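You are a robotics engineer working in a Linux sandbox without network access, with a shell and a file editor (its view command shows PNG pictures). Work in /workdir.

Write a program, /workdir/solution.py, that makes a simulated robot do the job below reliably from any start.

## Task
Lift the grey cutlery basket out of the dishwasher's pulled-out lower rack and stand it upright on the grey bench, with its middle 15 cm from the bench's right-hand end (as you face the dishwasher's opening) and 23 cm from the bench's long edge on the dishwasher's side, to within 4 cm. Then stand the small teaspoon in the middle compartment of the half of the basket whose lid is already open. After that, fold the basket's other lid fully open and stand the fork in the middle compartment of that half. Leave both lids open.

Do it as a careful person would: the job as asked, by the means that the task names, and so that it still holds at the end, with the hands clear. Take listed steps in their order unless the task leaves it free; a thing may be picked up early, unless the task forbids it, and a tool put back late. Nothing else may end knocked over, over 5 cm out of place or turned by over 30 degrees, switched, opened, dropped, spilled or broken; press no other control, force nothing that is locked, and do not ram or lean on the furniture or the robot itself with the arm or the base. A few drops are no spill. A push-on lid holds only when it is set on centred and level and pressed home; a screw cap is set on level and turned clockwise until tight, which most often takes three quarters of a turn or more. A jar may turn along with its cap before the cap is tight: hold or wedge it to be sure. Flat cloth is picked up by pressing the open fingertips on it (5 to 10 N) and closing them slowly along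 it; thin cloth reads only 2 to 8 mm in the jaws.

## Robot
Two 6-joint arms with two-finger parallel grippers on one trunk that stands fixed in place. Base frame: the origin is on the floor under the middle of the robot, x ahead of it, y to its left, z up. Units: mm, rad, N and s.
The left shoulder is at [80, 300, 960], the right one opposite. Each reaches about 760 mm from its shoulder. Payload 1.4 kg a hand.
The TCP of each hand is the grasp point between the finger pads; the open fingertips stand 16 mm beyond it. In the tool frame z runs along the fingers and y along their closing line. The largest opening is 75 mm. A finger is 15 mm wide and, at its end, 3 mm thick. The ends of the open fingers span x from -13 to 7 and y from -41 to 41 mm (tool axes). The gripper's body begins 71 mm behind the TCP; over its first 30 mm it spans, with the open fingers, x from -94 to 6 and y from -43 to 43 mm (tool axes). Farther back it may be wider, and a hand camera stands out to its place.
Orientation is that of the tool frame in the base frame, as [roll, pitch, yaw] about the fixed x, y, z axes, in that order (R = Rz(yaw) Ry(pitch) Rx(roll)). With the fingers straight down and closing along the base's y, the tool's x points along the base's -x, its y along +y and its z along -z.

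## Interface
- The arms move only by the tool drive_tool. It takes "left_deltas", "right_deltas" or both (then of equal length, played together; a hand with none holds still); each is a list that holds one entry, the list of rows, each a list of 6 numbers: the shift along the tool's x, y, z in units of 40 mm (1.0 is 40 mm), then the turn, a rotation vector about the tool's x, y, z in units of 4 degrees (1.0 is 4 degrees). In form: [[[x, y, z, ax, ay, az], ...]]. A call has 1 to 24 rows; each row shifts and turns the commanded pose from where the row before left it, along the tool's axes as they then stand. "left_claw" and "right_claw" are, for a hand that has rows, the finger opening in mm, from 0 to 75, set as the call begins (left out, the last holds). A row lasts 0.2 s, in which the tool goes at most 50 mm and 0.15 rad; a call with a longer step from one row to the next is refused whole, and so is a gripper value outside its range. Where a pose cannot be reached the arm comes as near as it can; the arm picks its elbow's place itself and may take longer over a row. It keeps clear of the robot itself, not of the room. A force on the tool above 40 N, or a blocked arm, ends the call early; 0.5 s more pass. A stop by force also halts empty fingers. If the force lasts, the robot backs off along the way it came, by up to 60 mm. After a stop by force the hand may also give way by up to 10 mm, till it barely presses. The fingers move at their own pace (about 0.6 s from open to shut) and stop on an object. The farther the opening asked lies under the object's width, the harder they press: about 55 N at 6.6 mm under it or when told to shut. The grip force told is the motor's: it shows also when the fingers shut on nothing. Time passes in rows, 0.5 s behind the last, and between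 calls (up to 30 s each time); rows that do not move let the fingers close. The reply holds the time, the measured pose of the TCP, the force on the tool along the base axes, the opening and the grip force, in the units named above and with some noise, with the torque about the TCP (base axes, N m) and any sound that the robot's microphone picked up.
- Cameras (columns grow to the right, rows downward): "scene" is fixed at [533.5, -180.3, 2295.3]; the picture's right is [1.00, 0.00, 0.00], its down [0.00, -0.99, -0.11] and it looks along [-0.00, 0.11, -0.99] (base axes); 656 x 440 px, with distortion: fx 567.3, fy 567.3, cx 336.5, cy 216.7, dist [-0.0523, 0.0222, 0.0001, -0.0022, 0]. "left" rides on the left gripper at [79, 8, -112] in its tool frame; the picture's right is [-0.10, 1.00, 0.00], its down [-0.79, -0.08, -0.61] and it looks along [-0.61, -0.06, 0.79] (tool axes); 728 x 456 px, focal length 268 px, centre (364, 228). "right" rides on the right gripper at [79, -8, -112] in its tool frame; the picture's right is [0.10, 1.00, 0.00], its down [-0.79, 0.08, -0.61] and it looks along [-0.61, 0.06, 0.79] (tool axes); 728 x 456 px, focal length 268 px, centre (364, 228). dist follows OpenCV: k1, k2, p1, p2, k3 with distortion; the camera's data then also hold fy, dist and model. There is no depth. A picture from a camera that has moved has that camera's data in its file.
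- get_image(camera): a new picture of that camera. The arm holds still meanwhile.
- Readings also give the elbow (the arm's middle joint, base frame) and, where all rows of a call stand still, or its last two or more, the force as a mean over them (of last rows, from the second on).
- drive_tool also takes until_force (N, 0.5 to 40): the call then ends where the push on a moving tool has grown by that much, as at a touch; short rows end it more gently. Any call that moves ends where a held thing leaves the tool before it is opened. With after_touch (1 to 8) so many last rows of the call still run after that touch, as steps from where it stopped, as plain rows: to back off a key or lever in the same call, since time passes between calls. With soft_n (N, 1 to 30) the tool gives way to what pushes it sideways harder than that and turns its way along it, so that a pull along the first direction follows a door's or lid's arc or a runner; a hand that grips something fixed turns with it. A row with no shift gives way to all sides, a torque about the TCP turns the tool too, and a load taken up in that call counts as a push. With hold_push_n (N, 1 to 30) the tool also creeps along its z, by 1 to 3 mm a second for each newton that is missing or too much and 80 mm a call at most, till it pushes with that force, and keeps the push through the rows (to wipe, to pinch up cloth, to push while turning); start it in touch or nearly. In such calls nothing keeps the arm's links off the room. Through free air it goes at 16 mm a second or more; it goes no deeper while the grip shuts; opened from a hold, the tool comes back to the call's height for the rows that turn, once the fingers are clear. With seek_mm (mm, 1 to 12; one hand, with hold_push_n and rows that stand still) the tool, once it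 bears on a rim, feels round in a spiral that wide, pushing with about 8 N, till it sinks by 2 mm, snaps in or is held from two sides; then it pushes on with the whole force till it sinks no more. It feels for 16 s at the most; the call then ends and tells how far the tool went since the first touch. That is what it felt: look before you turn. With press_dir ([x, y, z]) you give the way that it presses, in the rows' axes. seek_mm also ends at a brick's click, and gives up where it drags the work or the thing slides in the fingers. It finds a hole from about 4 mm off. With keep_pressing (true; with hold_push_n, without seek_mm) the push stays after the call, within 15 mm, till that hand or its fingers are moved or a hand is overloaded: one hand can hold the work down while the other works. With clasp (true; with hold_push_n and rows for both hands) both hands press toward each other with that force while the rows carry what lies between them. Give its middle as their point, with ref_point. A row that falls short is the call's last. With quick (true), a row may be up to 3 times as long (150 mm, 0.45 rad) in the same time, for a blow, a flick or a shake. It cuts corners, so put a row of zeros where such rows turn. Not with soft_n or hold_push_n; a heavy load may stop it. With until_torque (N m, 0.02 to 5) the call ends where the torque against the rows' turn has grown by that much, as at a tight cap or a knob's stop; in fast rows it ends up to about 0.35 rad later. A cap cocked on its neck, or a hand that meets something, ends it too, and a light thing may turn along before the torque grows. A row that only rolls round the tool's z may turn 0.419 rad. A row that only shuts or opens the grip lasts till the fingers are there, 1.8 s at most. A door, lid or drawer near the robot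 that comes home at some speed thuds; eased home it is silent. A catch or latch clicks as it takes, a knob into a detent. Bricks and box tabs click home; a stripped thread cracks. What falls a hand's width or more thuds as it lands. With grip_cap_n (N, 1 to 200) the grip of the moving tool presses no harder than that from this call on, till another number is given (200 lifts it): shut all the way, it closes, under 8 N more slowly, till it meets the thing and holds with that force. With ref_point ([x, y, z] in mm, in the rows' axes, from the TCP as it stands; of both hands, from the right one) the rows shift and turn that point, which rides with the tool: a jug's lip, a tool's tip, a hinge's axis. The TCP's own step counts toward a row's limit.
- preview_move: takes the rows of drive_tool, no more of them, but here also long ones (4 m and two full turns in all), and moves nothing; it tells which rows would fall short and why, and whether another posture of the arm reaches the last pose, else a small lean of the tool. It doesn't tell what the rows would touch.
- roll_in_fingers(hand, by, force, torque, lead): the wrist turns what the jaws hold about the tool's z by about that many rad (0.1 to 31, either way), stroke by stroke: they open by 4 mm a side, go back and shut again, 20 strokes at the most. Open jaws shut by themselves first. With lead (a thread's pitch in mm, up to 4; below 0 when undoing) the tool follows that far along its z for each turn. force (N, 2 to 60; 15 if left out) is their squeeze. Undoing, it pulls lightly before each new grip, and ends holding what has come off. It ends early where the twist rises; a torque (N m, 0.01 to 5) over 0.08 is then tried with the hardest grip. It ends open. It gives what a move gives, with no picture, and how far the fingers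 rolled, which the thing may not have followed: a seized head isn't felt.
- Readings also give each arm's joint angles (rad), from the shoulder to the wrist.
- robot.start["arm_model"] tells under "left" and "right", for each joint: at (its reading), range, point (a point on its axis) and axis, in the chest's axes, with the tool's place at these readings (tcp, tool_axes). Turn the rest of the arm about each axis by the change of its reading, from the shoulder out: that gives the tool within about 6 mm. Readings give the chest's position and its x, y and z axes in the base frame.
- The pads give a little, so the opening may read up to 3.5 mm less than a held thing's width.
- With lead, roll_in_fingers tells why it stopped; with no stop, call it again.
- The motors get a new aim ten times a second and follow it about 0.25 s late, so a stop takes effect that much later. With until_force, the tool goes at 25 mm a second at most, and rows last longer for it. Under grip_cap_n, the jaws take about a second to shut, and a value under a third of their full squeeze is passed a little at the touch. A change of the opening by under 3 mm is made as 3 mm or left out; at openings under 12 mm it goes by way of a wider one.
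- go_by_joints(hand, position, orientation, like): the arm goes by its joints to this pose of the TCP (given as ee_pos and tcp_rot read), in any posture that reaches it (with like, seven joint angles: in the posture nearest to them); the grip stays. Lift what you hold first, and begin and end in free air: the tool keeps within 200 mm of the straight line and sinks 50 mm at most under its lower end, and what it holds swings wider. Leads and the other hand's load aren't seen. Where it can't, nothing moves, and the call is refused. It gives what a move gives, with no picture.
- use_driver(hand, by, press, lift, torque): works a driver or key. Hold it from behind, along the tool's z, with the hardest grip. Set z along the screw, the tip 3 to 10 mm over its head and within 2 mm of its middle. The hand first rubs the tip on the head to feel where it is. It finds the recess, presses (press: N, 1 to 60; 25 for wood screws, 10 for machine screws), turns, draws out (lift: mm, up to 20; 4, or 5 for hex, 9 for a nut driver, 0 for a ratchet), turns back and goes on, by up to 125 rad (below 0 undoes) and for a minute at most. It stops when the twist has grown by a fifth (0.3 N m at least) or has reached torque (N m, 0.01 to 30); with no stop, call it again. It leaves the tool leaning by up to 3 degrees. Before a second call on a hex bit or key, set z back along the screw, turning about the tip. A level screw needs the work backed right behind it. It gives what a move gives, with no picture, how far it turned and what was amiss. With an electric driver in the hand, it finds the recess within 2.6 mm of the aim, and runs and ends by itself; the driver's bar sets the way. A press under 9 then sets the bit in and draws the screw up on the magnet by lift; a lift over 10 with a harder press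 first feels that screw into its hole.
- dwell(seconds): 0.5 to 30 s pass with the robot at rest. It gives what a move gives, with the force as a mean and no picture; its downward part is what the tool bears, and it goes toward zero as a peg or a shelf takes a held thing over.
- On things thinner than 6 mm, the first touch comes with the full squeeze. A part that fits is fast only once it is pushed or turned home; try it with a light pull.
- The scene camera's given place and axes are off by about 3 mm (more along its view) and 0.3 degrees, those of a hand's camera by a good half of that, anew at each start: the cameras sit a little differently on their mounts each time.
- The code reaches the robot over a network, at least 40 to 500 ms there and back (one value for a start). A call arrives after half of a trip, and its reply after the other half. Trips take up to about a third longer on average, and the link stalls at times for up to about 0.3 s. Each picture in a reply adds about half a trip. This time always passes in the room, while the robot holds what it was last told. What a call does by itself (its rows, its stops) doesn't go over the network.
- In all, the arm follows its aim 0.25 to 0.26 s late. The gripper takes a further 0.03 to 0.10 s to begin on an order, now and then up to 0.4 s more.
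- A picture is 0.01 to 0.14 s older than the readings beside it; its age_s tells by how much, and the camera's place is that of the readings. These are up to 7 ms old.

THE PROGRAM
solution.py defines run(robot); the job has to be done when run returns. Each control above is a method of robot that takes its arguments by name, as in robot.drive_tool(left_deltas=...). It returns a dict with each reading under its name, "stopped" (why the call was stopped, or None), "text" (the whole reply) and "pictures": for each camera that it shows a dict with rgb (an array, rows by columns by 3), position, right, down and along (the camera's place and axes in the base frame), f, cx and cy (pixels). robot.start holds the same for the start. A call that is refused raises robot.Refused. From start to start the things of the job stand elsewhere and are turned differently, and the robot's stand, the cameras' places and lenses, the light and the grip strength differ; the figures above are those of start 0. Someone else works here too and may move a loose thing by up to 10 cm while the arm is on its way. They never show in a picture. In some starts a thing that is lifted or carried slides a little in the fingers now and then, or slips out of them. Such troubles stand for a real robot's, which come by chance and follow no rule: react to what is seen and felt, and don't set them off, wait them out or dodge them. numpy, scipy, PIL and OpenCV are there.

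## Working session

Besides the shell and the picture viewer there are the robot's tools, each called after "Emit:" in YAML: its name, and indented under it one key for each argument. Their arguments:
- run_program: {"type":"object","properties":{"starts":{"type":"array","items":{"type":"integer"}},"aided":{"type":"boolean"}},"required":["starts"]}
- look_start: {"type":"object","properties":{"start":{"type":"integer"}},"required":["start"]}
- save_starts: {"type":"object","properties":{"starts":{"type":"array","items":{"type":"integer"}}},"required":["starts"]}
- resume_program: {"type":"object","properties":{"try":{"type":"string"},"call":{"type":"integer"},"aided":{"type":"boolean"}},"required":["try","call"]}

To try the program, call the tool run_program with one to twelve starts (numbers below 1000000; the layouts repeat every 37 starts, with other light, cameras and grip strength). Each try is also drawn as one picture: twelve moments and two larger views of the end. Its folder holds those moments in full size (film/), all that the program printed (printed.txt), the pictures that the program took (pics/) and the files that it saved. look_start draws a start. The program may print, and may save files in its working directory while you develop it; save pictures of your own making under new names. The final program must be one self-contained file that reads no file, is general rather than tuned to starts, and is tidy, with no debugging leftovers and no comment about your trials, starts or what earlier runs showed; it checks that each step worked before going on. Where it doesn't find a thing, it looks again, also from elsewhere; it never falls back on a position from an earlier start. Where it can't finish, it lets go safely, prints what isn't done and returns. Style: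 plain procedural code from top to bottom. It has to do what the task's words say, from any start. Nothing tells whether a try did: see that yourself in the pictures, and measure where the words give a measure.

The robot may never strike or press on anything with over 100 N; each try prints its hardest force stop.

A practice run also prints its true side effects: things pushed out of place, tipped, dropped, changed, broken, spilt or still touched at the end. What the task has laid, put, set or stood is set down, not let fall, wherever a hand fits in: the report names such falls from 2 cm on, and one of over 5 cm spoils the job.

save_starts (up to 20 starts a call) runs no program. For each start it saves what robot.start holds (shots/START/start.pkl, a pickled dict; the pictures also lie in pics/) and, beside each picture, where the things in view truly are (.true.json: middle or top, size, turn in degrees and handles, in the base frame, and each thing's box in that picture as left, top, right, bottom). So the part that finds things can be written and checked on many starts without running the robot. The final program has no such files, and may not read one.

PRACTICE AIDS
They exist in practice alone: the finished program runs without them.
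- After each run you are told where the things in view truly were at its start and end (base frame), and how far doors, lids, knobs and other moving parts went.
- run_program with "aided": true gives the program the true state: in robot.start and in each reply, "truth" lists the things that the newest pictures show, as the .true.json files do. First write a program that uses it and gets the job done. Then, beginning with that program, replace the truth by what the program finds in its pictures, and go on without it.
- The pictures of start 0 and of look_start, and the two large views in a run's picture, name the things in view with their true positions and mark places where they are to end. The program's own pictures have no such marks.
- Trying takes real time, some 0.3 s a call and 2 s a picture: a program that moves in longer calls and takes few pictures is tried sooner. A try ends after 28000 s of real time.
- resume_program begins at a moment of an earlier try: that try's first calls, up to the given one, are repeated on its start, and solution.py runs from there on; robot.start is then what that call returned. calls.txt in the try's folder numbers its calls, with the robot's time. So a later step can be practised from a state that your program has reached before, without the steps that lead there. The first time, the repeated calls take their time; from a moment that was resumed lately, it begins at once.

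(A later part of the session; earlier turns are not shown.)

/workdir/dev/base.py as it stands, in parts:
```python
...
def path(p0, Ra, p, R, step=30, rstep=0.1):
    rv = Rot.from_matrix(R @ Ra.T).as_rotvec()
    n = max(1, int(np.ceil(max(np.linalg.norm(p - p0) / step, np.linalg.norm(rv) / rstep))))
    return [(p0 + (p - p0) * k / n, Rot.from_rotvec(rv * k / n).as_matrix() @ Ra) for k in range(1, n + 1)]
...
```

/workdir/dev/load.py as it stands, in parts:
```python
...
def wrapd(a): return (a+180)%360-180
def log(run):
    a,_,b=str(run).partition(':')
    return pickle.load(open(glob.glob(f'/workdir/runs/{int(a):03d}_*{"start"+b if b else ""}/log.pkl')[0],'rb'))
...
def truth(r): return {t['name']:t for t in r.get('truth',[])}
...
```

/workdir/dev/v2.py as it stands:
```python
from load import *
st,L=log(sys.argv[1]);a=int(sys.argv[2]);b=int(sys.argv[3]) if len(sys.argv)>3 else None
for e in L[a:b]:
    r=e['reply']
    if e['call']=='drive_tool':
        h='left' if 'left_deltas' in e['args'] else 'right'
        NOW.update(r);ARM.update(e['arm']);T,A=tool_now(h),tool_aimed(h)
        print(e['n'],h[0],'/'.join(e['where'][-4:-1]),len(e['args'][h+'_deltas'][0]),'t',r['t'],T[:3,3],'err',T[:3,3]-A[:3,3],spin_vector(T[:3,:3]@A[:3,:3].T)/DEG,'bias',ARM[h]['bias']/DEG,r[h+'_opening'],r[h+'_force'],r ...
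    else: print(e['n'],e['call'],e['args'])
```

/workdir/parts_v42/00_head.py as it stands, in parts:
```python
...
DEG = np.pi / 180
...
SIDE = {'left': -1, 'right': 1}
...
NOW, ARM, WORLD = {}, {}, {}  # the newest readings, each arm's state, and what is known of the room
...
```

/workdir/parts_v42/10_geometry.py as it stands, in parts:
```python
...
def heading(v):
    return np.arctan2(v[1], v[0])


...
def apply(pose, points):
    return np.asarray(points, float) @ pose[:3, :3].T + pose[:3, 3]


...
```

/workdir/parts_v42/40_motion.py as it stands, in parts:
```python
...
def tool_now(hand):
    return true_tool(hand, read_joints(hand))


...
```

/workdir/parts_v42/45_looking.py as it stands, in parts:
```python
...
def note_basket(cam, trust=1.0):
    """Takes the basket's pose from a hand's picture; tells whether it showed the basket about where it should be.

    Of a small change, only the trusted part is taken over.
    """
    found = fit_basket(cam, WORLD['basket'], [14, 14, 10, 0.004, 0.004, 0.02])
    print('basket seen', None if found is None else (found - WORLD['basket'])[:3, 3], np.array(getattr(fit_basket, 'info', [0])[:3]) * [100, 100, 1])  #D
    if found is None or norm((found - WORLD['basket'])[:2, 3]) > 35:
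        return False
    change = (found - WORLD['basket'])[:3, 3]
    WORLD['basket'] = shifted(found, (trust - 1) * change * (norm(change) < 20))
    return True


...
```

View /workdir/runs/042_start1090/film.png

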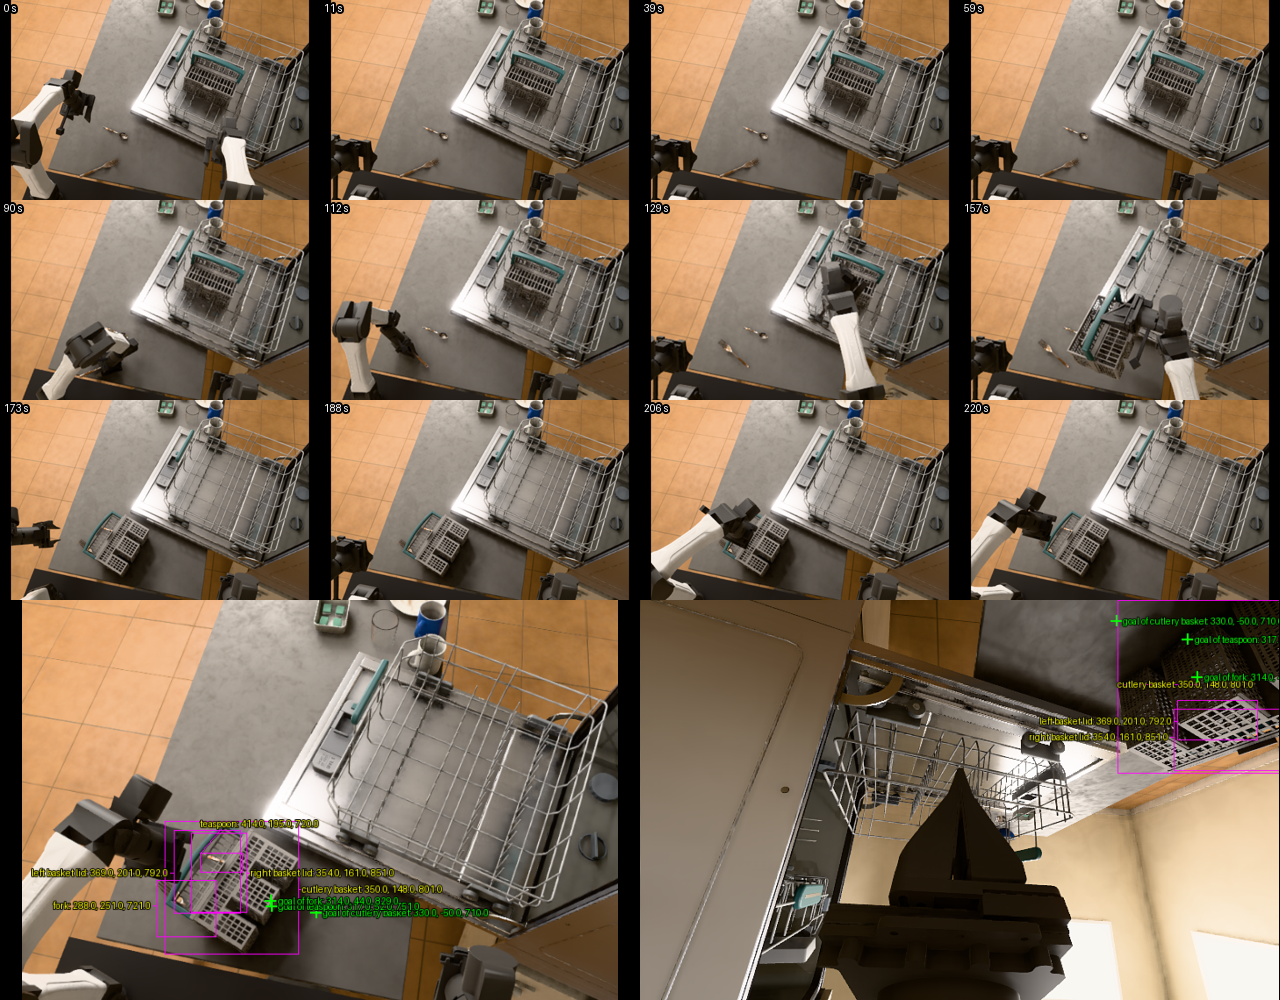

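```bash
cd /workdir; export OMP_NUM_THREADS=1 OPENBLAS_NUM_THREADS=1; python3 dev/v2.py 42:1090 48 60; cat dev/load.py; python3 - <<'P'
import sys;sys.path.insert(0,'/workdir/dev')
import pickle
st,L=pickle.load(open('runs/042_start1090/log.pkl','rb'))
for e in L[50:57]:
    print(e['n'],e['call'],e['reply']['text'][:900]);print()
P
```

```text
49 r place_basket/take_basket/glide 1 t 136.9 [ 659.  -226.9 1050.4] err [-1.3 -0.3  0.4] [-0.1 -0.1 -0.1] bias [0. 0. 0. 0. 0. 0.] 45.0 [-6.8, -0.1, -0.8]  
50 r place_basket/take_basket/glide 3 t 138.5 [ 682.8 -230.5 1052.6] err [-2.1  0.4  2.6] [ 0.1 -0.4 -0.1] bias [0. 0. 0. 0. 0. 0.] 45.0 [-6.2, 0.2, 0.5]  
51 r take_basket/glide/settle 1 t 139.6 [ 685.7 -231.4 1049.9] err [ 0.8 -0.5 -0.1] [0.1 0.1 0.2] bias [-0.1  0.4 -0.5  0.5 -0.2  0. ] 45.0 [-6.0, -0.7, 0.3]  
52 r take_basket/take_hold/set_claw 3 t 141.5 [ 685.6 -231.1 1049.4] err [ 0.8 -0.1 -0.6] [-0.2  0.2  0.2] bias [-0.1  0.4 -0.5  0.5 -0.2  0. ] 13.5 [-3.8, 0.2, 0.5]  
53 r place_basket/take_basket/glide 17 t 145.9 [ 689.3 -231.  1216.4] err [  4.4  -0.1 -33.6] [-0.7  5.5  0.1] bias [-0.1  0.4 -0.5  0.5 -0.2  0. ] 13.0 [-5.6, 0.0, -6.5]  
54 r place_basket/set_basket_down/glide 24 t 151.7 [ 387.9 -264.6 1271.1] err [  60.2 -240.9   21.5] [ -1.3   1.1 -67.9] bias [-0.1  0.4 -0.5  0.5 -0.2  0. ] 13.0 [2.7, 0.2, 0.4]  
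55 r place_basket/set_basket_down/glide 22 t 157.1 [ 332.8  -22.8 1233.9] err [  5.1   0.9 -15.7] [-1.5  2.9 -0.8] bias [-0.1  0.4 -0.5  0.5 -0.2  0. ] 12.8 [-6.0, -1.7, -7.9]  
56 r place_basket/set_basket_down/glide 8 t 159.6 [ 329.4  -24.3 1186.1] err [ 1.6 -0.7 42.6] [-0.1 -0.3 -0.1] bias [-0.1  0.4 -0.5  0.5 -0.2  0. ] 0.0 [-0.1, 0.6, -0.4] stopped in row 5 (right hand): the held thing left the tool; the commanded pose is now the measured one 
57 r recover/come_free/set_claw 3 t 161.1 [ 329.3  -24.3 1186.2] err [-0.1  0.   0. ] [-0. -0.  0.] bias [0. 0. 0. 0. 0. 0.] 0.0 [0.0, -0.9, 0.1]  
58 r recover/come_free/retrace 3 t 162.7 [ 327.7  -24.  1224.6] err [-0.  -0.3  1.5] [-0.1 -0.1 -0.1] bias [0. 0. 0. 0. 0. 0.] 0.0 [-3.2, -1.0, -3.7]  
59 r look_from_above/park/travel 16 t 166.8 [ 190.2 -301.1 1079.6] err [0.3 0.7 0.8] [ 0.2 -0.3  0.1] bias [0. 0. 0. 0. 0. 0.] 0.0 [0.3, 2.6, 2.8]  
60 get_image {'camera': 'scene'}
"""Loads the parts into one namespace, for offline tests."""
import glob,pickle,json,sys,time
for f in sorted(glob.glob('/workdir/parts/[0-9]*.py')): exec(compile(open(f).read(),f,'exec'))
np.set_printoptions(precision=1,suppress=True,linewidth=170)
def shot(s):
    st=pickle.load(open(f'/workdir/shots/{s}/start.pkl','rb'));t={}
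    for c in ('left','right','scene'): t.update({x['name']:x for x in json.load(open(f'/workdir/shots/{s}/pics/000_{c}.true.json'))['things']})
    return st,t
def grid(ims,cols):
    H=max(i.shape[0] for i in ims);W=max(i.shape[1] for i in ims)
    M=np.zeros((H*((len(ims)+cols-1)//cols),W*cols,3),np.uint8)
    for k,i in enumerate(ims): M[k//cols*H:k//cols*H+i.shape[0],k%cols*W:k%cols*W+i.shape[1]]=i
    return M
def bgr(rgb,sc=1,gamma=1):
    im=np.uint8(255*(np.clip(np.nan_to_num(rgb),0,255)/255)**gamma)[:,:,::-1]
    return np.ascontiguousarray(cv2.resize(im,None,fx=sc,fy=sc,interpolation=cv2.INTER_CUBIC if sc>1 else cv2.INTER_AREA))
def draw(img,c,P,col=(0,0,255),sc=1):
    P=np.asarray(P,float);Q=np.concatenate([np.linspace(a,b,12) for a,b in zip(P,P[1:])]) if len(P)>1 else P
    ok=apply(inv(c['pose']),Q)[:,2]>5
    uv=(project(c,Q[ok])+.5)*sc-.5
    if len(uv)>1: cv2.polylines(img,[np.int32(np.clip(uv,-1e4,1e4)*16)],False,col,1,cv2.LINE_AA,4)
    elif len(uv): cv2.circle(img,tuple(np.int32(uv[0]*16).tolist()),32,col,-1,cv2.LINE_AA,4)
def ticks(im,x0,y0,res,step=20):
    im=np.ascontiguousarray(im)
    for x in range(int(np.ceil(x0/step)*step),int(x0+im.shape[1]*res),step):
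        cv2.putText(im,str(x),(int((x-x0)/res),10),0,.35,(0,255,255))
        for y in range(int(np.ceil(y0/step)*step),int(y0+im.shape[0]*res),step):
            cv2.drawMarker(im,(int((x-x0)/res),int((y-y0)/res)),(0,0,255),cv2.MARKER_CROSS,5);cv2.putText(im,str(y),(0,int((y-y0)/res)),0,.35,(0,255,255))
    return im
def wrapd(a): return (a+180)%360-180
def log(run):
    a,_,b=str(run).partition(':')
    return pickle.load(open(glob.glob(f'/workdir/runs/{int(a):03d}_*{"start"+b if b else ""}/log.pkl')[0],'rb'))
def shots_of(run):
    st,L=log(run);out=[]
    for e in L:
        if e['call']=='get_image':
            n=e['args']['camera'];c=camera_of(e['reply'],n);c.update(name=n,e=e)
            if n!='scene': NOW.update(e['now']);c['q']=read_joints(n);c['read']=read_pose(n)
            out.append(c)
    return out
def truth(r): return {t['name']:t for t in r.get('truth',[])}
def dots(im,c,P,col=(0,0,255),sc=1):
    for uv in project(c,P): cv2.circle(im,tuple(np.int32(np.clip(((uv+.5)*sc-.5)*16,-3e4,3e4)).tolist()),12,col,-1,cv2.LINE_AA,4)
def draw_basket(im,c,B,sc=1,col=(0,0,255)):
    y=np.linspace(-112.2,112.2,15);z=BAR_MIDDLE+5.7-BAR_BOW*(y/POST)**2
    for x in(-10.2,10.2): draw(im,c,apply(B,np.vstack([[x,-112.2,131],np.c_[0*y+x,y,z],[x,112.2,131]])),col,sc)
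    draw(im,c,apply(B,[[81,-112,127],[81,112,127],[-81,112,127],[-81,-112,127],[81,-112,127]]),(0,255,0),sc)
class Replay:
    """Feeds logged pictures to look()."""
    def __init__(s): s.e=None
    def get_image(s,camera): return s.e['reply']
def replay_looks(run):
    st,L=log(run);R=Replay();NOW.update(st);WORLD.update(robot=R,lying={},standing={})
    c=camera_of(st,'scene');WORLD['washer'],WORLD['basket']=find_dishwasher(c);WORLD['bench']=find_bench(c,WORLD['washer']);WORLD['lids']={1:0,-1:LID_OPEN}
    for h in SIDE: ARM[h]=dict(offset=np.zeros(6),claw=75,load=NO_LOAD,sightings=[],mount=inv(read_pose(h))@camera_of(st,h)['pose'])
    for e in L:
        if e['call']=='get_image' and e['args']['camera']!='scene':
            R.e=e;NOW.update(e['now']);h=e['args']['camera'];c=look(h);c.update(name=h,e=e);yield c
def logged_cam(L,k):
    """The picture of call k as look() gave it (pose with the offsets of the following call)."""
    e=L[k];h=e['args']['camera'];c=camera_of(e['reply'],h);nx=L[min(k+1,len(L)-1)];c.update(e=e,world=nx['world'],arm=nx['arm'])
    if h=='scene': c['pose']=nx['world'].get('scene camera',c['pose']);return c
    m=nx['arm'][h]['mount'];read=c['pose']@inv(m);hide_hand(c,read,e['now'][h+'_opening']);c['q']=joints_for(h,read)
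    c['tool']=tool_at(h,c['q']+nx['arm'][h]['offset']);c['pose']=c['tool']@m;return c
def all_cams(run):
    st,L=log(run);return [logged_cam(L,k) for k,e in enumerate(L) if e['call']=='get_image']
def limits(hand,P,boxes,claw,load=NO_LOAD,n=4):
    q=joints_to_reach(hand,P)[None];c,r=arm_balls(hand,q+ARM[hand]['offset'],claw,load);nh=len(hand_balls(claw));out=[]
    G=np.array([box_distance((boxes[0][k:k+1],boxes[1][k:k+1]),c)[0]-r for k in range(len(boxes[0]))])
    for k in np.argsort(G.min(1))[:n]:
        b=G[k].argmin();nm='hand%s'%hand_balls(claw)[b].round() if b<nh else 'load' if b<nh+len(load) else 'limb%d'%(b-nh-len(load))
        out.append('%.0f %s~box%s'%(G[k,b],nm,(2*boxes[1][k]).round()))
    return ' | '.join(out)+' joints %.0f'%(joint_room(q)[0]/DEG)
def state(L,k):
    e=L[k];WORLD.clear();WORLD.update(e['world']);ARM.update(e['arm']);NOW.update(e['now'])
51 drive_tool t: 139.6
left_ee_pos: [195.6, 299.3, 1075.5]
left_tcp_rot: [3.136, 0.614, 3.139]
left_force: [-0.1, 0.6, -2.3]
left_wrist_torque: [-0.06, -0.04, 0.02]
left_opening: 40.3
left_gripper_force: 0.2
left_joint angles: [0.019, -0.794, 0.0, 1.958, 1.363, 1.585, 0.014]
left_elbow: [-108.1, 303.0, 1145.3]
right_ee_pos: [674.3, -228.9, 1070.0]
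right_tcp_rot: [1.511, -0.007, 1.415]
right_force: [-6.0, -0.7, 0.3]
right_wrist_torque: [0.01, -0.06, -0.03]
right_opening: 45.0
right_gripper_force: 0.1
right_joint angles: [0.12, 0.545, 0.0, 1.81, -0.846, 1.847, 1.56]
right_elbow: [215.9, -280.9, 1186.1]
right joints allow a turn about the tool's z of: [0.349, -3.491]
chest position: [0.2, -0.2, 959.9]
chest axes: [[1.0, 0.0, 0.0], [0.0, 1.0, 0.0], [0.0, 0.0, 1.0]]

52 drive_tool t: 141.5
left_ee_pos: [195.6, 299.2, 1075.6]
left_tcp_rot: [3.136, 0.614, 3.139]
left_force: [-0.1, 0.5, -1.0]
left_mean force: [0.63, 1.12, -1.73]
left_wrist_torque: [-0.06, -0.07, 0.01]
left_opening: 40.3
left_gripper_force: 0.1
left_joint angles: [0.019, -0.794, 0.0, 1.958, 1.363, 1.585, 0.014]
left_elbow: [-108.1, 303.0, 1145.3]
right_ee_pos: [674.3, -228.6, 1069.5]
right_tcp_rot: [1.511, -0.002, 1.415]
right_force: [-3.8, 0.2, 0.5]
right_mean force: [-3.01, 0.04, 0.64]
right_wrist_torque: [-0.19, -0.19, -0.03]
right_opening: 13.5
right_gripper_force: 53.0
right_joint angles: [0.12, 0.546, 0.0, 1.81, -0.845, 1.847, 1.555]
right_elbow: [215.9, -280.9, 1186.1]
right joints allow a turn about the tool's z of: [0.349, -3.491]
chest position: [0.2, -0.2, 959.9]
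chest axes: [[1.0, 0.0, 0.0], [0.0, 1.0, 0.0], [0.0, 0.0, 1.0]]

53 drive_tool t: 145.9
left_ee_pos: [195.6, 299.2, 1075.8]
left_tcp_rot: [3.136, 0.614, 3.139]
left_force: [0.3, 0.7, -1.4]
left_wrist_torque: [-0.04, -0.1, -0.01]
left_opening: 40.3
left_gripper_force: 0.1
left_joint angles: [0.019, -0.794, 0.0, 1.957, 1.363, 1.587, 0.014]
left_elbow: [-108.1, 303.0, 1145.3]
right_ee_pos: [679.9, -228.3, 1235.1]
right_tcp_rot: [1.601, 0.021, 1.414]
right_force: [-5.6, 0.0, -6.5]
right_wrist_torque: [0.02, -0.2, 0.0]
right_opening: 13.0
right_gripper_force: 53.0
right_joint angles: [0.12, 0.428, 0.0, 1.213, -0.038, 1.848, 1.559]
right_elbow: [189.0, -284.0, 1199.9]
right joints allow a turn about the tool's z of: [0.349, -3.491]
chest position: [0.3, -0.2, 959.9]
chest axes: [[1.0, 0.0, -0.0001], [0.0, 1.0, 0.0], [0.0001, 0.0, 1.0]]

54 drive_tool t: 151.7
left_ee_pos: [195.7, 299.3, 1075.9]
left_tcp_rot: [3.136, 0.616, 3.139]
left_force: [-0.1, 1.4, -1.0]
left_wrist_torque: [-0.05, -0.05, -0.02]
left_opening: 40.3
left_gripper_force: 0.1
left_joint angles: [0.019, -0.794, 0.0, 1.957, 1.363, 1.587, 0.014]
left_elbow: [-108.1, 303.0, 1145.3]
right_ee_pos: [379.8, -260.2, 1276.2]
right_tcp_rot: [1.644, 0.031, 1.798]
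right_force: [2.7, 0.2, 0.4]
right_wrist_torque: [0.0, -0.07, -0.09]
right_opening: 13.0
right_gripper_force: 52.8
right_joint angles: [-0.234, -0.583, 0.0, 1.918, 0.318, 1.115, 1.503]
right_elbow: [-62.1, -270.9, 1179.9]
right joints allow a turn about the tool's z of: [0.524, -3.491]
chest position: [0.2, -0.2, 959.9]
chest axes: [[1.0, 0.0, -0.0001], [0.0, 1.0, 0.0], [0.0001, 0.0, 1.0]]

55 drive_tool t: 157.1
left_ee_pos: [195.7, 299.4, 1076.1]
left_tcp_rot: [3.136, 0.616, 3.139]
left_force: [0.1, 0.1, -1.3]
left_wrist_torque: [0.0, -0.04, -0.02]
left_opening: 40.3
left_gripper_force: 0.2
left_joint angles: [0.019, -0.794, 0.0, 1.955, 1.363, 1.587, 0.014]
left_elbow: [-108.1, 303.0, 1145.3]
right_ee_pos: [321.9, -25.3, 1238.1]
right_tcp_rot: [1.674, 0.011, 2.97]
right_force: [-6.0, -1.7, -7.9]
right_wrist_torque: [-0.07, 0.16, -0.17]
right_opening: 12.8
right_gripper_force: 53.5
right_joint angles: [0.36, -0.168, 0.0, 1.778, 0.159, 0.541, 1.388]
right_elbow: [38.1, -307.9, 1220.0]
right joints allow a turn about the tool's z of: [0.524, -3.491]
chest position: [0.2, -0.2, 959.9]
chest axes: [[1.0, 0.0, 0.0], [0.0, 1.0, 0.0], [0.0, 0.0, 1.0]]

56 drive_tool t: 159.6
left_ee_pos: [195.9, 299.3, 1076.2]
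left_tcp_rot: [3.138, 0.616, 3.139]
left_force: [1.1, -0.2, 0.2]
left_wrist_torque: [0.04, -0.01, 0.0]
left_opening: 40.3
left_gripper_force: 0.0
left_joint angles: [0.019, -0.794, 0.0, 1.955, 1.363, 1.585, 0.014]
left_elbow: [-108.1, 303.0, 1145.3]
right_ee_pos: [317.7, -27.1, 1189.8]
right_tcp_rot: [1.641, 0.063, 2.981]
right_force: [-0.1, 0.6, -0.4]
right_wrist_torque: [-0.02, -0.02, 0.02]
right_opening: 0.0
right_gripper_force: 36.9
right_joint angles: [0.358, -0.202, 0.0, 2.03, -0.119, 0.527, 1.388]
right_elbow: [29.0, -312.1, 1218.9]
right joints allow a turn about the tool's z of: [0.524, -3.491]
chest position: [0.2, -0.2, 959.9]
chest axes: [[1.0, 0.0, 0.0], [0.0, 1.0, 0.0], [0.0, 0.0, 1.0]]
heard: thud
stopped in row 5 (right hand): the held thing left the tool; the commanded pose is now the measured one

57 drive_tool t: 161.1
left_ee_pos: [195.8, 299.3, 1076.2]
left_tcp_rot: [3.138, 0.616, 3.139]
left_force: [0.5, 0.9, 0.1]
left_mean force: [-0.11, 0.36, 0.04]
left_wrist_torque: [0.01, 0.0, -0.02]
left_opening: 40.3
left_gripper_force: 0.1
left_joint angles: [0.019, -0.794, 0.0, 1.955, 1.363, 1.585, 0.014]
left_elbow: [-108.1, 303.0, 1145.3]
right_ee_pos: [317.6, -27.1, 1189.8]
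right_tcp_rot: [1.641, 0.063, 2.981]
right_force: [0.0, -0.9, 0.1]
right_mean force: [0.01, -0.26, -0.29]
right_wrist_torque: [0.0, -0.01, 0.0]
right_opening: 0.0
right_gripper_force: 36.6
right_joint angles: [0.358, -0.202, 0.0, 2.03, -0.119, 0.527, 1.388]
right_elbow: [29.0, -312.1, 1218.9]
right joints allow a turn about the tool's z of: [0.524, -3.491]
chest position: [0.2, -0.2, 959.9]
chest axes: [[1.0, 0.0, 0.0], [0.0, 1.0, 0.0], [0.0, 0.0, 1.0]]
```

```bash
cd /workdir; export OMP_NUM_THREADS=1 OPENBLAS_NUM_THREADS=1; for f in runs/0[1-4]*/printed.txt; do grep -A1 "left the tool\|does not hold the basket" $f | grep -B1 "_basket'" | grep -v stand_piece | grep -B1 "at call" | sed "s|^|$f |" | cut -c1-220; done 2>/dev/null | head -40; ls runs | wc -l; grep -h "held miss" runs/04[12]*/printed.txt | head -50
```

```text
runs/024_start23/printed.txt Setback: the right arm was stopped: stopped in row 5 (right hand): the held thing left the tool; the commanded pose is now the measured one
runs/024_start23/printed.txt    at call 65 t 148.6 ['place_basket', 'shift_basket', 'glide', 'drive']
runs/029_start59/printed.txt Setback: the right hand does not hold the basket: it is 27.4 mm open
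runs/029_start59/printed.txt    at call 118 t 278.0 ['place_basket', 'shift_basket', 'take_hold', 'check_grip']
runs/040_start133/printed.txt Setback: the right hand does not hold the basket: it is 27.3 mm open
runs/040_start133/printed.txt    at call 337 t 574.0 ['open_lid', 'place_basket', 'shift_basket', 'take_hold', 'check_grip']
runs/040_start133/printed.txt --
runs/040_start133/printed.txt Setback: the right hand does not hold the basket: it is 27.3 mm open
runs/040_start133/printed.txt    at call 350 t 597.7 ['open_lid', 'place_basket', 'shift_basket', 'take_hold', 'check_grip']
runs/040_start59/printed.txt Setback: the right hand does not hold the basket: it is 27.4 mm open
runs/040_start59/printed.txt    at call 120 t 288.8 ['place_basket', 'shift_basket', 'take_hold', 'check_grip']
runs/040_start59/printed.txt --
runs/040_start59/printed.txt Setback: the right hand does not hold the basket: it is 27.4 mm open
runs/040_start59/printed.txt    at call 217 t 429.6 ['place_basket', 'shift_basket', 'take_hold', 'check_grip']
runs/040_start59/printed.txt --
runs/040_start59/printed.txt Setback: the right hand does not hold the basket: it is 28.1 mm open
runs/040_start59/printed.txt    at call 228 t 447.3 ['place_basket', 'shift_basket', 'take_hold', 'check_grip']
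runs/040_start59/printed.txt Setback: the right arm was stopped in row 17 (right hand): the held thing left the tool; the commanded pose is now the measured one
runs/040_start59/printed.txt    at call 231 t 455.5 ['place_basket', 'find_basket', 'look_from_above', 'park', 'travel', 'drive']
runs/041_start1090/printed.txt Setback: the right hand does not hold the basket: it is 0.2 mm open
runs/041_start1090/printed.txt    at call 293 t 742.0 ['open_lid', 'place_basket', 'shift_basket', 'check_grip']
runs/041_start97/printed.txt Setback: the right arm was stopped in row 5 (right hand): the held thing left the tool; the commanded pose is now the measured one
runs/041_start97/printed.txt    at call 58 t 136.8 ['place_basket', 'shift_basket', 'glide', 'drive']
runs/042_start1090/printed.txt Setback: the right arm was stopped in row 5 (right hand): the held thing left the tool; the commanded pose is now the measured one
runs/042_start1090/printed.txt    at call 56 t 159.6 ['place_basket', 'set_basket_down', 'glide', 'drive']
runs/042_start134/printed.txt Setback: the right arm was stopped in row 6 (right hand): the held thing left the tool; the commanded pose is now the measured one
runs/042_start134/printed.txt    at call 90 t 208.3 ['place_basket', 'shift_basket', 'glide', 'drive']
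runs/042_start134/printed.txt --
runs/042_start134/printed.txt Setback: the right arm was stopped in row 2 (right hand): the held thing left the tool; the commanded pose is now the measured one
runs/042_start134/printed.txt    at call 105 t 235.1 ['place_basket', 'shift_basket', 'glide', 'drive']
runs/042_start59/printed.txt Setback: the right hand does not hold the basket: it is 27.4 mm open
runs/042_start59/printed.txt    at call 81 t 171.5 ['place_basket', 'shift_basket', 'take_hold', 'check_grip']
runs/042_start59/printed.txt --
runs/042_start59/printed.txt Setback: the right hand does not hold the basket: it is 27.7 mm open
runs/042_start59/printed.txt    at call 91 t 193.0 ['place_basket', 'shift_basket', 'take_hold', 'check_grip']
127
held miss [2.2 2.4 0. ] 2.2646435772283855
held miss [ 0.7 -0.7  0. ] 0.0306013851096476
held miss [-0.7 -1.3  0. ] -0.33536743878326075
held miss [ 1.7 -0.5  0. ] -0.05509512947149151
held miss [ 3.5 -1.5  0. ] -0.06922382212674767
held miss [0.4 0.4 0. ] 0.055061233554003976
held miss [ 1.8 -4.  -0. ] -1.0275769590405865
held miss [-0.5  0.6 -0. ] -0.05739450536914435
held miss [-6.6  1.2  0. ] -1.0186412477547984
held miss [ 0.2 -0.1  0. ] -0.09988446312084016
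held miss [ 5.4 -4.5  0. ] 0.25691203169155563
held miss [ 0.8  4.5 -0. ] 1.5263948728741212
held miss [ 9.4  8.  -0. ] 1.7974526830330397
held miss [-0.9 -1.5  0. ] 0.3831745999776673
held miss [-0.1  0.9  0. ] -0.245599865518073
held miss [1.3 0.5 0. ] 0.20095083326573854
held miss [ 4.3 -0.9 -0. ] -0.6368831238552027
held miss [-1.1  0.3 -0. ] 0.21731540295025406
held miss [ 0.5 -1.7  0. ] -1.1214349412326432
held miss [1.  0.8 0. ] -0.0262731416778149
held miss [ 4.   1.8 -0. ] -1.2997936952239026
held miss [-1.6  1.2  0. ] 0.22189876124307692
held miss [ 7.5 -3.3  0. ] -0.38874432494739597
held miss [ 1.6 -1.6  0. ] -0.24925162935697742
held miss [ 7.6  2.6 -0. ] -0.6613334357066039
held miss [-0.4  0.1  0. ] 0.12266342351095771
held miss [ 9.7  1.1 -0. ] 0.09288229538475772
held miss [-0.6 -1.4  0. ] -0.09669876850744412
held miss [-2.   4.1 -0. ] 0.3828833086313086
held miss [-0.2  0.7 -0. ] 0.4567383869844993
held miss [ 4.4  3.6 -0. ] -0.15568099330442214
held miss [-0.4  0.9  0. ] 0.2513704249119985
held miss [-5.  6.  0.] 2.058114145644466
held miss [-0.3  0.1  0. ] 0.31732935305399035
held miss [15.9 -0.2 -0. ] -0.5750534174216916
held miss [-1.3 -0.2  0. ] 0.1788316560085856
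held miss [ 1.1  9.9 -0. ] 1.6544667016099683
held miss [-0.5  0.7  0. ] 0.30668096846198817
held miss [-0.2  5.  -0. ] -0.5282196914744176
held miss [0.9 0.5 0. ] 0.12263376451250804
held miss [ 5.4 -1.5 -0. ] 0.8605060184745579
held miss [ 0.7 -1.6 -0. ] -0.09324335457301268
held miss [-2.3  0.9  0. ] -0.5370762124917463
held miss [2.  0.6 0. ] 0.1262645986153547
```

```bash
cd /workdir; export OMP_NUM_THREADS=1 OPENBLAS_NUM_THREADS=1; cat > dev/t140.py <<'P'
exec(open('/workdir/dev/load.py').read())
for run in sys.argv[1:]:
    st,L=log(run);print('==',run)
    for k,e in enumerate(L):
        nx=L[min(k+1,len(L)-1)]
        for h in SIDE:
            if nx['arm'][h]['holds']=='basket' or e['arm'][h]['holds']=='basket':
                t=truth(e['reply']).get('cutlery basket');r=e['reply']
                NOW.update({a:b for a,b in r.items() if a!='pictures'});ARM.update(nx['arm'])
                T=tool_now(h)
                print(e['n'],e['call'],e['where'][-2:],r['t'],r[h+'_opening'],r[h+'_gripper_force'],'z',T[:3,2]*57, None if t is None else (apply(inv(T),t['middle']),t.get('turn')))
P
python3 dev/t140.py 42:1090 42:1045 42:1023
```

```text
== 42:1090Traceback (most recent call last):
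  File "/workdir/dev/t140.py", line 11, in <module>
    print(e['n'],e['call'],e['where'][-2:],r['t'],r[h+'_opening'],r[h+'_gripper_force'],'z',T[:3,2]*57, None if t is None else (apply(inv(T),t['middle']),t.get('turn')))
                                                                                                                                             ~^^^^^^^^^^
KeyError: 'middle'
```

```bash
cd /workdir; export OMP_NUM_THREADS=1 OPENBLAS_NUM_THREADS=1; python3 - <<'P'
import pickle
st,L=pickle.load(open('runs/042_start1090/log.pkl','rb'))
for e in L[50:57]: print(e['n'],[t for t in e['reply'].get('truth',[]) if t['name']=='cutlery basket'])
P
```

```text
51 [{'name': 'cutlery basket', 'centre': [696.0, -236.0, 946.0], 'size': [164.0, 227.0, 219.0], 'yaw': 165.0, 'tilt': 0, 'foot_top_z': [837.0, 1056.0], 'handles': [[696.0, -236.0, 1049.0]]}]
52 [{'name': 'cutlery basket', 'centre': [696.0, -236.0, 947.0], 'size': [164.0, 227.0, 219.0], 'yaw': 165.0, 'tilt': 0, 'foot_top_z': [837.0, 1057.0], 'handles': [[696.0, -236.0, 1049.0]]}]
53 [{'name': 'cutlery basket', 'centre': [695.0, -236.0, 1110.0], 'size': [164.0, 227.0, 219.0], 'yaw': 168.0, 'tilt': 6, 'foot_top_z': [992.0, 1228.0], 'handles': [[705.0, -239.0, 1212.0]]}]
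54 [{'name': 'cutlery basket', 'centre': [397.0, -267.0, 1154.0], 'size': [164.0, 227.0, 219.0], 'yaw': -168.0, 'tilt': 9, 'foot_top_z': [1028.0, 1281.0], 'handles': [[412.0, -270.0, 1256.0]]}]
55 [{'name': 'cutlery basket', 'centre': [337.0, -20.0, 1122.0], 'size': [164.0, 227.0, 219.0], 'yaw': -101.0, 'tilt': 10, 'foot_top_z': [991.0, 1254.0], 'handles': [[351.0, -9.0, 1223.0]]}]
56 [{'name': 'cutlery basket', 'centre': [350.0, 149.0, 801.0], 'size': [164.0, 227.0, 219.0], 'yaw': -111.0, 'tilt': 84, 'foot_top_z': [708.0, 894.0], 'handles': [[383.0, 245.0, 811.0]]}]
57 [{'name': 'cutlery basket', 'centre': [350.0, 148.0, 801.0], 'size': [164.0, 227.0, 219.0], 'yaw': -109.0, 'tilt': 84, 'foot_top_z': [708.0, 894.0], 'handles': [[384.0, 244.0, 812.0]]}]
```

```bash
cd /workdir; export OMP_NUM_THREADS=1 OPENBLAS_NUM_THREADS=1; cat > dev/t140.py <<'P'
exec(open('/workdir/dev/load.py').read())
import re
for d in sorted(glob.glob('/workdir/runs/04[0-9]_*')):
    run=re.sub(r'.*/0(\d+)_start',r'\1:',d)
    try: st,L=log(run)
    except Exception: continue
    out=[]
    for k,e in enumerate(L):
        nx=L[min(k+1,len(L)-1)]
        for h in SIDE:
            if 'basket' in (nx['arm'][h]['holds'],e['arm'][h]['holds']) and e['call']=='drive_tool' and 'shift_basket' not in e['where']:
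                t=truth(e['reply']).get('cutlery basket');r=e['reply']
                NOW.update({a:b for a,b in r.items() if a!='pictures'});ARM.update(nx['arm'])
                T=tool_now(h)
                if t: 
                    p=apply(inv(T),t['handles'][0]);yaw=wrapd(t['yaw']-heading(T[:,2])/DEG+180)
                    out.append('%.0f:%.0f,%.0f/%.0f/%.1f/%.0f'%(r['t'],p[0],p[2],yaw,r[h+'_opening'],T[2,2]*57))
    print(run,'F',max(e['reply'].get('right_gripper_force',0) for e in L),' '.join(out[:7]))
P
python3 dev/t140.py
```

```text
40:1045 F 58.5 64:-4,13/-5/13.2/-0 68:-4,15/-5/13.2/-5 74:-9,17/-5/13.2/-7 79:-12,12/-5/13.2/-8 81:-10,11/-5/13.2/-8 82:-11,11/-5/13.2/-8 84:-10,10/-5/13.2/-8
40:1078 F 58.8 55:1,0/0/13.5/1 59:1,0/0/13.5/-5 65:-8,2/-0/13.5/-5 69:-4,3/0/13.5/-7 72:-5,3/0/13.5/-7 73:-5,4/0/13.5/-7 75:-5,3/0/13.5/-7
40:1156 F 58.7 65:-1,11/0/13.3/-0 69:-1,12/0/13.3/-5 75:-6,14/-0/13.3/-6 79:-9,11/-0/13.3/-8 81:-8,10/0/13.3/-8 82:-9,10/-0/13.3/-9 83:-8,8/0/13.3/-8
40:1168 F 52.6 68:-3,10/-5/13.4/0 72:-5,11/-5/13.4/-5 78:-14,14/-5/13.4/-6 82:-19,7/-3/13.2/-8 84:-19,7/-3/13.2/-8 86:-20,7/-3/13.2/-8 88:-19,6/-3/13.2/-8
40:1186 F 53.6 60:-0,0/0/13.4/0 64:-0,-0/0/13.4/-5 70:-3,1/-0/13.4/-6 75:6,12/-1/13.4/-8 78:5,12/1/13.4/-8 80:4,12/0/13.4/-8 82:3,12/0/13.4/-8
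40:133 F 59.9 121:9,-2/-56/13.0/0 125:12,-4/-56/13.0/-2 131:6,-1/-57/13.0/-7 135:-8,4/-56/13.0/-5 138:-8,5/-56/13.0/-5 139:-9,4/-56/13.0/-5 141:-9,6/-56/13.0/-5
40:134 F 56.7 142:-3,12/-57/12.9/-0 146:-1,11/-57/12.9/-2 152:-0,13/-57/12.9/-6 156:2,13/-57/12.9/-3 159:2,13/-57/12.9/-3 161:3,14/-56/12.9/-3 162:3,15/-57/12.9/-3
40:46 F 58.6 68:-3,10/-4/13.3/-0 72:-4,12/-4/13.3/-5 78:-11,13/-4/13.3/-8 83:-13,9/-4/13.3/-8 85:-11,8/-5/13.3/-8 86:-10,8/-4/13.3/-8 88:-10,8/-4/13.3/-8
40:59 F 59.7 189:12,1/-56/12.9/0 193:16,-3/-56/12.9/-2 198:11,-3/-57/12.9/-6 203:-3,-1/-57/12.9/-5 205:-4,1/-57/12.9/-5 206:-5,1/-56/12.9/-5 208:-5,2/-56/12.9/-5
40:60 F 56.9 140:-1,11/14/13.3/-1 144:-2,14/14/13.0/-5 149:-3,10/15/13.0/-6 154:-4,6/14/13.0/-9 156:-4,4/15/13.0/-9 158:-3,4/14/13.0/-9 159:-4,3/14/13.0/-10
40:96 F 59.8 134:9,-1/-56/13.1/0 138:16,-1/-56/13.1/-2 144:12,3/-57/13.1/-7 148:2,9/-58/12.8/-5 151:1,10/-58/12.8/-5 152:2,10/-57/12.8/-5 154:1,11/-58/12.8/-5
40:97 F 56.8 131:7,12/-1/13.1/0 135:5,18/-1/13.0/-6 141:1,17/-1/13.0/-7 145:1,16/-1/13.0/-10 148:2,15/-2/13.0/-10 149:3,16/-1/13.0/-10 150:3,20/-1/13.0/-10
41:1078 F 58.6 61:2,1/-0/13.5/1 65:2,1/-0/13.5/-5 71:-8,6/2/13.2/-5 75:-3,8/2/13.2/-7 78:-4,9/2/13.2/-7 79:-2,9/2/13.2/-7 81:-3,9/3/13.2/-7
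41:1079 F 59.5 58:2,0/0/13.3/0 62:1,-1/0/13.3/-5 68:-4,1/-0/13.3/-5 72:2,9/0/13.3/-7 74:-0,9/0/13.3/-7 75:0,10/0/13.3/-7 77:-1,10/0/13.3/-7
41:1083 F 60.9 75:-2,10/0/13.5/0 80:-1,10/0/13.5/-5 85:-4,9/0/13.5/-6 90:-5,8/1/13.2/-9 92:-6,8/0/13.2/-8 94:-7,8/0/13.2/-8 95:-7,8/0/13.2/-8
41:1090 F 53.8 129:-3,13/-5/13.5/-0 134:-3,13/-5/13.3/-5 139:-8,15/-5/13.3/-6 144:-10,7/-6/13.3/-8 146:-11,7/-6/13.3/-8 148:-11,7/-6/13.3/-8 150:-11,7/-6/13.3/-8
41:133 F 59.7 120:-11,18/19/13.0/-0 124:-15,20/19/13.0/-4 130:-20,-2/19/13.0/-5 135:3,4/19/13.0/-8 137:4,6/19/13.0/-7 138:4,6/19/13.0/-7 140:3,6/19/13.0/-7
41:134 F 56.5 192:-0,9/10/13.3/-0 196:-2,11/10/13.3/-5 202:-1,14/10/12.9/-6 208:-3,10/10/12.9/-9 212:-3,6/10/12.9/-10 214:-2,5/9/12.9/-9 216:-1,5/9/12.9/-8
41:43 F 59.5 62:5,-3/0/13.2/1 66:5,-4/1/13.2/-4 72:-0,-5/1/13.2/-6 77:7,11/2/13.2/-7 79:8,12/2/13.2/-7 81:7,12/3/13.2/-7 82:6,12/3/13.2/-7
41:46 F 58.5 70:-2,8/1/13.3/-0 74:-0,9/1/13.3/-5 80:-7,10/-0/13.3/-6 84:-9,9/1/13.3/-8 86:-7,9/1/13.3/-8 88:-7,9/2/13.3/-8 89:-7,7/2/13.3/-8
41:59 F 59.9 72:14,11/-6/13.3/1 76:16,12/-6/13.3/-5 82:5,-1/-6/13.3/-9 84:1,-1/-6/13.3/-9 86:-0,0/-5/13.3/-9 87:-1,-0/-5/13.3/-9 89:-1,1/-5/13.3/-9
41:60 F 56.7 324:3,9/-1/13.3/-0 328:0,10/-1/13.3/-6 333:-1,9/-1/13.3/-7 337:-2,7/-2/13.3/-10 340:-1,7/-2/13.3/-10 341:-1,8/-1/13.3/-10 342:-1,7/-1/13.3/-10
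41:96 F 59.8 134:11,-3/-62/13.1/-0 138:13,-4/-62/13.1/-2 144:15,11/-62/13.1/-6 149:-3,5/-62/13.1/-4 151:-1,7/-62/13.1/-4 153:-1,8/-62/13.1/-4 155:-2,8/-62/13.1/-4
41:97 F 56.7 76:3,11/-1/13.1/0 80:1,13/-1/13.1/-5 86:-2,12/-1/13.1/-7 90:-2,9/-2/13.1/-10 92:-2,9/-2/13.1/-10 94:-1,10/-1/13.1/-9 95:-1,9/-1/13.1/-9
42:1011 F 51.6 54:-5,2/5/13.4/0 58:-5,1/5/13.4/-5 64:-7,2/4/13.4/-6 68:-5,5/4/13.4/-7 70:-4,7/5/13.4/-8 72:-5,5/4/13.4/-8 73:-6,5/4/13.4/-8
42:1023 F 57.5 72:4,8/-5/13.5/0 76:5,9/-5/13.5/-5 81:-6,14/-5/13.5/-7 84:-10,12/-5/13.2/-8 87:-10,11/-5/13.2/-8 88:-10,11/-5/13.2/-8 89:-10,10/-5/13.2/-7
42:1045 F 58.8 73:-6,12/-5/13.2/-0 77:-5,15/-5/13.2/-5 82:-11,17/-5/13.2/-8 87:-13,12/-5/13.2/-8 89:-12,11/-5/13.2/-8 90:-12,10/-5/13.2/-8 92:-12,9/-5/13.2/-8
42:1052 F 54.6 134:4,1/-1/13.3/0 138:5,-0/-1/13.3/-6 143:2,7/-1/13.3/-5 146:3,12/-1/13.3/-5 148:5,15/-0/13.3/-4 150:6,16/0/13.3/-4 151:5,16/0/13.3/-4
42:1067 F 52.8 73:6,-2/0/13.4/0 77:6,-1/1/13.4/-5 82:-0,2/-0/13.4/-8 87:-1,11/0/13.4/-9 89:-3,11/0/13.4/-8 90:-1,12/0/13.4/-8 92:-1,12/0/13.4/-8
42:1090 F 53.5 142:-3,11/-5/13.5/-0 146:-5,17/-2/13.0/-5 152:-10,24/-0/13.0/-7 157:-16,18/-1/12.8/-8 160:-7,312/-11/0.0/-6 161:-9,311/-9/0.0/-6
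42:1109 F 55.7 60:4,0/1/13.3/-0 64:7,4/3/13.3/-5 70:8,4/2/13.3/-8 75:7,14/2/13.3/-8 77:6,13/2/13.3/-8 79:7,14/2/13.3/-8 81:7,14/2/13.3/-8
42:1131 F 52.8 64:-3,15/-5/13.3/-0 68:-4,16/-5/13.3/-5 73:-15,19/-5/13.3/-8 78:-16,10/-5/13.3/-8 80:-15,10/-5/13.3/-8 82:-16,10/-6/13.3/-8 83:-14,10/-5/13.3/-8
42:1163 F 54.5 121:3,2/0/13.4/1 125:4,4/2/13.1/-5 130:-1,9/2/13.1/-4 135:2,16/2/13.1/-4 137:1,15/1/13.1/-4 138:3,17/2/13.1/-4 139:2,16/2/13.1/-4
42:1186 F 53.7 64:2,-1/-0/13.4/0 69:3,-2/-0/13.4/-5 75:5,-2/-1/13.4/-7 80:5,10/-0/13.4/-9 82:5,10/-1/13.4/-8 84:6,11/-0/13.4/-8 86:5,11/-0/13.4/-8
42:134 F 56.7 82:1,8/-2/13.3/0 86:-3,9/-2/13.3/-5 92:-1,12/0/12.9/-7 96:-2,11/-1/12.9/-10 98:-1,11/-1/12.9/-10 100:-2,10/-0/12.9/-10 102:-2,10/0/12.9/-10
42:59 F 59.8 77:15,10/-6/13.3/1 81:19,11/-6/13.3/-5 86:6,-3/-6/13.3/-9 88:2,-2/-6/13.3/-9 91:2,-1/-6/13.3/-10 92:1,-2/-6/13.3/-9 93:0,-0/-6/13.3/-9
```

```bash
cd /workdir; for f in runs/04[0-2]*/printed.txt; do echo "$f $(grep -m1 '^carry' $f | cut -c1-38) $(grep -m1 -B3 ' lifted ' $f | grep 'basket seen\|^lid' | tr '\n' ' ' | cut -c1-170)"; done | sed 's/runs.//; s/.printed.txt//; s/basket seen//g'
```

```text
040_start1045 carry right [-56.8  -5.    0. ] 1.0 6.  [-1.1  2.5  2.8] [ 59.6 -78.   24. ] lid 1 1.75 0.7470987 
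040_start1078 carry right [-57.   0.   0.] 1.0 6.0 [  [ 4.1 -3.1  0.2] [ 67.8 -55.3  24. ] lid 1 1.75 0.7551491 
040_start1156 carry right [-57.   0.   0.] 1.0 6.0 [  [-4.9  6.6  1.5] [ 73.8 -72.   24. ] lid 1 1.75 0.7761708 
040_start1168 carry right [-56.8  -5.    0. ] 1.0 6.  [-3.   4.2  1. ] [ 65.  -72.2  24. ] lid 1 1.75 0.7845229 
040_start1186 carry right [-57.   0.   0.] 1.0 6.0 [  [ 0.7 -0.9  3.7] [ 67.8 -58.9  24. ] lid 1 2.5 0.7399787 
040_start133 carry right [-32.7 -46.7   0. ] -1.0 6  [15.8 10.7  1.3] [ 65.8 -16.8  24. ] lid 1 1.0 0.7648292 
040_start134 carry right [-28.5 -49.4   0. ] -1.0 6  [-6.  -1.8  0.2] [ 73.4 -28.9  24. ] lid 1 1.0 0.7513008 
040_start46 carry right [-56.8  -5.    0. ] 1.0 6.  [0.2 2.  2.2] [ 65.1 -65.4  24. ] lid 1 1.0 0.74807495 
040_start59 carry right [-32.7 -46.7   0. ] -1.0 6  [ 0.8 11.7  4.2] [ 50.3 -39.6  24. ] lid 1 0.25 0.8407508 
040_start60 carry right [-56.1   9.9   0. ] 1.0 8.  [-3.6 -0.   5.1] [ 73.7 -66.3  24. ] lid 1 1.75 0.7706772 
040_start96 carry right [-32.7 -46.7   0. ] -1.0 6  [5.7 8.1 1.3] [ 59.6 -16.8  24. ] lid 1 1.0 0.7650636 
040_start97 carry right [-57.   0.   0.] 1.0 8.0 [  [-7.8 -1.6  1.8] [ 60.9 -47.4  24. ] lid 1 1.75 0.76173496 
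041_start1078 carry right [-57.   0.   0.] 1.0 6.0 [  [ 3.6 -4.5  0.4] [ 66.5 -60.8  24. ] lid 1 1.75 0.7477061 
041_start1079 carry right [-57.   0.   0.] 1.0 6.0 [  [10.3  0.7  1.2] [ 68.7 -71.2  24. ] lid 1 2.5 0.7105334 
041_start1083 carry right [-57.   0.   0.] 1.0 6.0 [  [-0.1  3.8  2. ] [ 71.7 -37.9  24. ] lid 1 1.75 0.80514824 
041_start1090 carry right [-56.8  -5.    0. ] 1.0 6.  [2.6 1.4 4.8] [ 69.9 -84.6  24. ] lid 1 1.75 0.77509636 
041_start133 carry right [-53.6  19.5   0. ] 1.0 6.  [16.7 16.1  2. ] [ 62.5 -49.4  24. ] lid 1 1.0 0.836143 
041_start134 carry right [-56.1   9.9   0. ] 1.0 8.  [-1.4  3.7  2.3] [ 79.2 -49.7  24. ] lid 1 2.5 0.7333052 
041_start43 carry right [-57.   0.   0.] 1.0 6.0 [  [ 6.3 -4.2  0.3] [ 51.2 -73.8  24. ] lid 1 1.0 0.76416457 
041_start46 carry right [-57.   0.   0.] 1.0 6.0 [  [0.1 1.2 3.4] [ 58.2 -68.3  24. ] lid 1 1.0 0.71151286 
041_start59 carry right [-56.8  -5.    0. ] -1.0 8  [ 1.2 13.2 -2. ] [ 58.2 -18.8  24. ] lid 1 1.0 0.84023696 
041_start60 carry right [-56.1   9.9   0. ] 1.0 8.  [-7.3 -4.1  5.2] [ 73.1 -62.7  24. ] lid 1 1.75 0.72392255 
041_start96 carry right [-28.5 -49.4   0. ] -1.0 6  [ 5.7 11.2  4.7] [ 61.8 -48.6  24. ] lid 1 1.0 0.75860137 
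041_start97 carry right [-57.   0.   0.] 1.0 8.0 [  [-4.5 -0.3  0.9] [ 59.1 -56.9  24. ] lid 1 1.0 0.7929833 
042_start1011 carry right [-56.8   5.    0. ] 1.0 6.  [0.6 2.7 3. ] [ 55.9 -69.9  24. ] lid 1 1.0 0.779589 [311.8  17.5 277.9] 
042_start1023 carry right [-56.8  -5.    0. ] 1.0 6.  [-0.7 -4.5  1.6] [ 63.4 -55.4  24. ] lid 1 1.0 0.7624671 [297.8 -41.8 273.8] 
042_start1045 carry right [-56.8  -5.    0. ] 1.0 6.  [-0.4  2.5  3. ] [ 60.9 -67.6  24. ] lid 1 1.0 0.75345623 [299.2 -33.8 271.6] 
042_start1052 carry right [-57.   0.   0.] 1.0 3.0 [  [ 5.4 -3.6  3.5] [ 47.4 -53.1  24. ] lid 1 1.0 0.7992738 [319.4  12.9 277.2] 
042_start1067 carry right [-57.   0.   0.] 1.0 6.0 [  [ 0.7 -6.5  2.7] [ 62.3 -45.   24. ] lid 1 0.25 0.7738867 [302.3 -45.3 271.7] 
042_start1090 carry right [-56.8  -5.    0. ] 1.0 6.  [ 4.4  2.8 -0.3] [ 67.3 -69.3  24. ] lid 1 1.75 0.7898158 [304.  -35.3 275.9] 
042_start1109 carry right [-57.   0.   0.] 1.0 6.0 [  [ 8.4 -0.6  1.9] [ 54.7 -67.6  24. ] lid 1 1.0 0.74792284 [307.6 -33.4 272.2] 
042_start1131 carry right [-56.8  -5.    0. ] 1.0 6.  [-8.1  2.   2. ] [ 72.1 -54.5  24. ] lid 1 1.75 0.7833817 [291.6 -40.7 274.3] 
042_start1163 carry right [-57.   0.   0.] 1.0 3.0 [  [ 6.4 -4.9 -0.4] [ 49.7 -83.4  24. ] lid 1 1.0 0.7627704 [321.8  13.1 281.9] 
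042_start1186 carry right [-57.   0.   0.] 1.0 6.0 [  [ 0.5 -3.4  4.5] [ 70.  -62.9  24. ] lid 1 0.25 0.7235185 [300.7 -39.6 270.6] 
042_start134 carry right [-57.   0.   0.] 1.0 8.0 [  [-3.4  1.4  1.4] [ 78.3 -35.4  24. ] lid 1 1.0 0.783804 [238.3  -2.5 280.7] 
042_start59 carry right [-56.8  -5.    0. ] -1.0 8  [ 2.9 13.2 -2.1] [ 58.4 -14.1  24. ] lid 1 -0.5 0.82925296 [274.1   5.9 325.9] 
```

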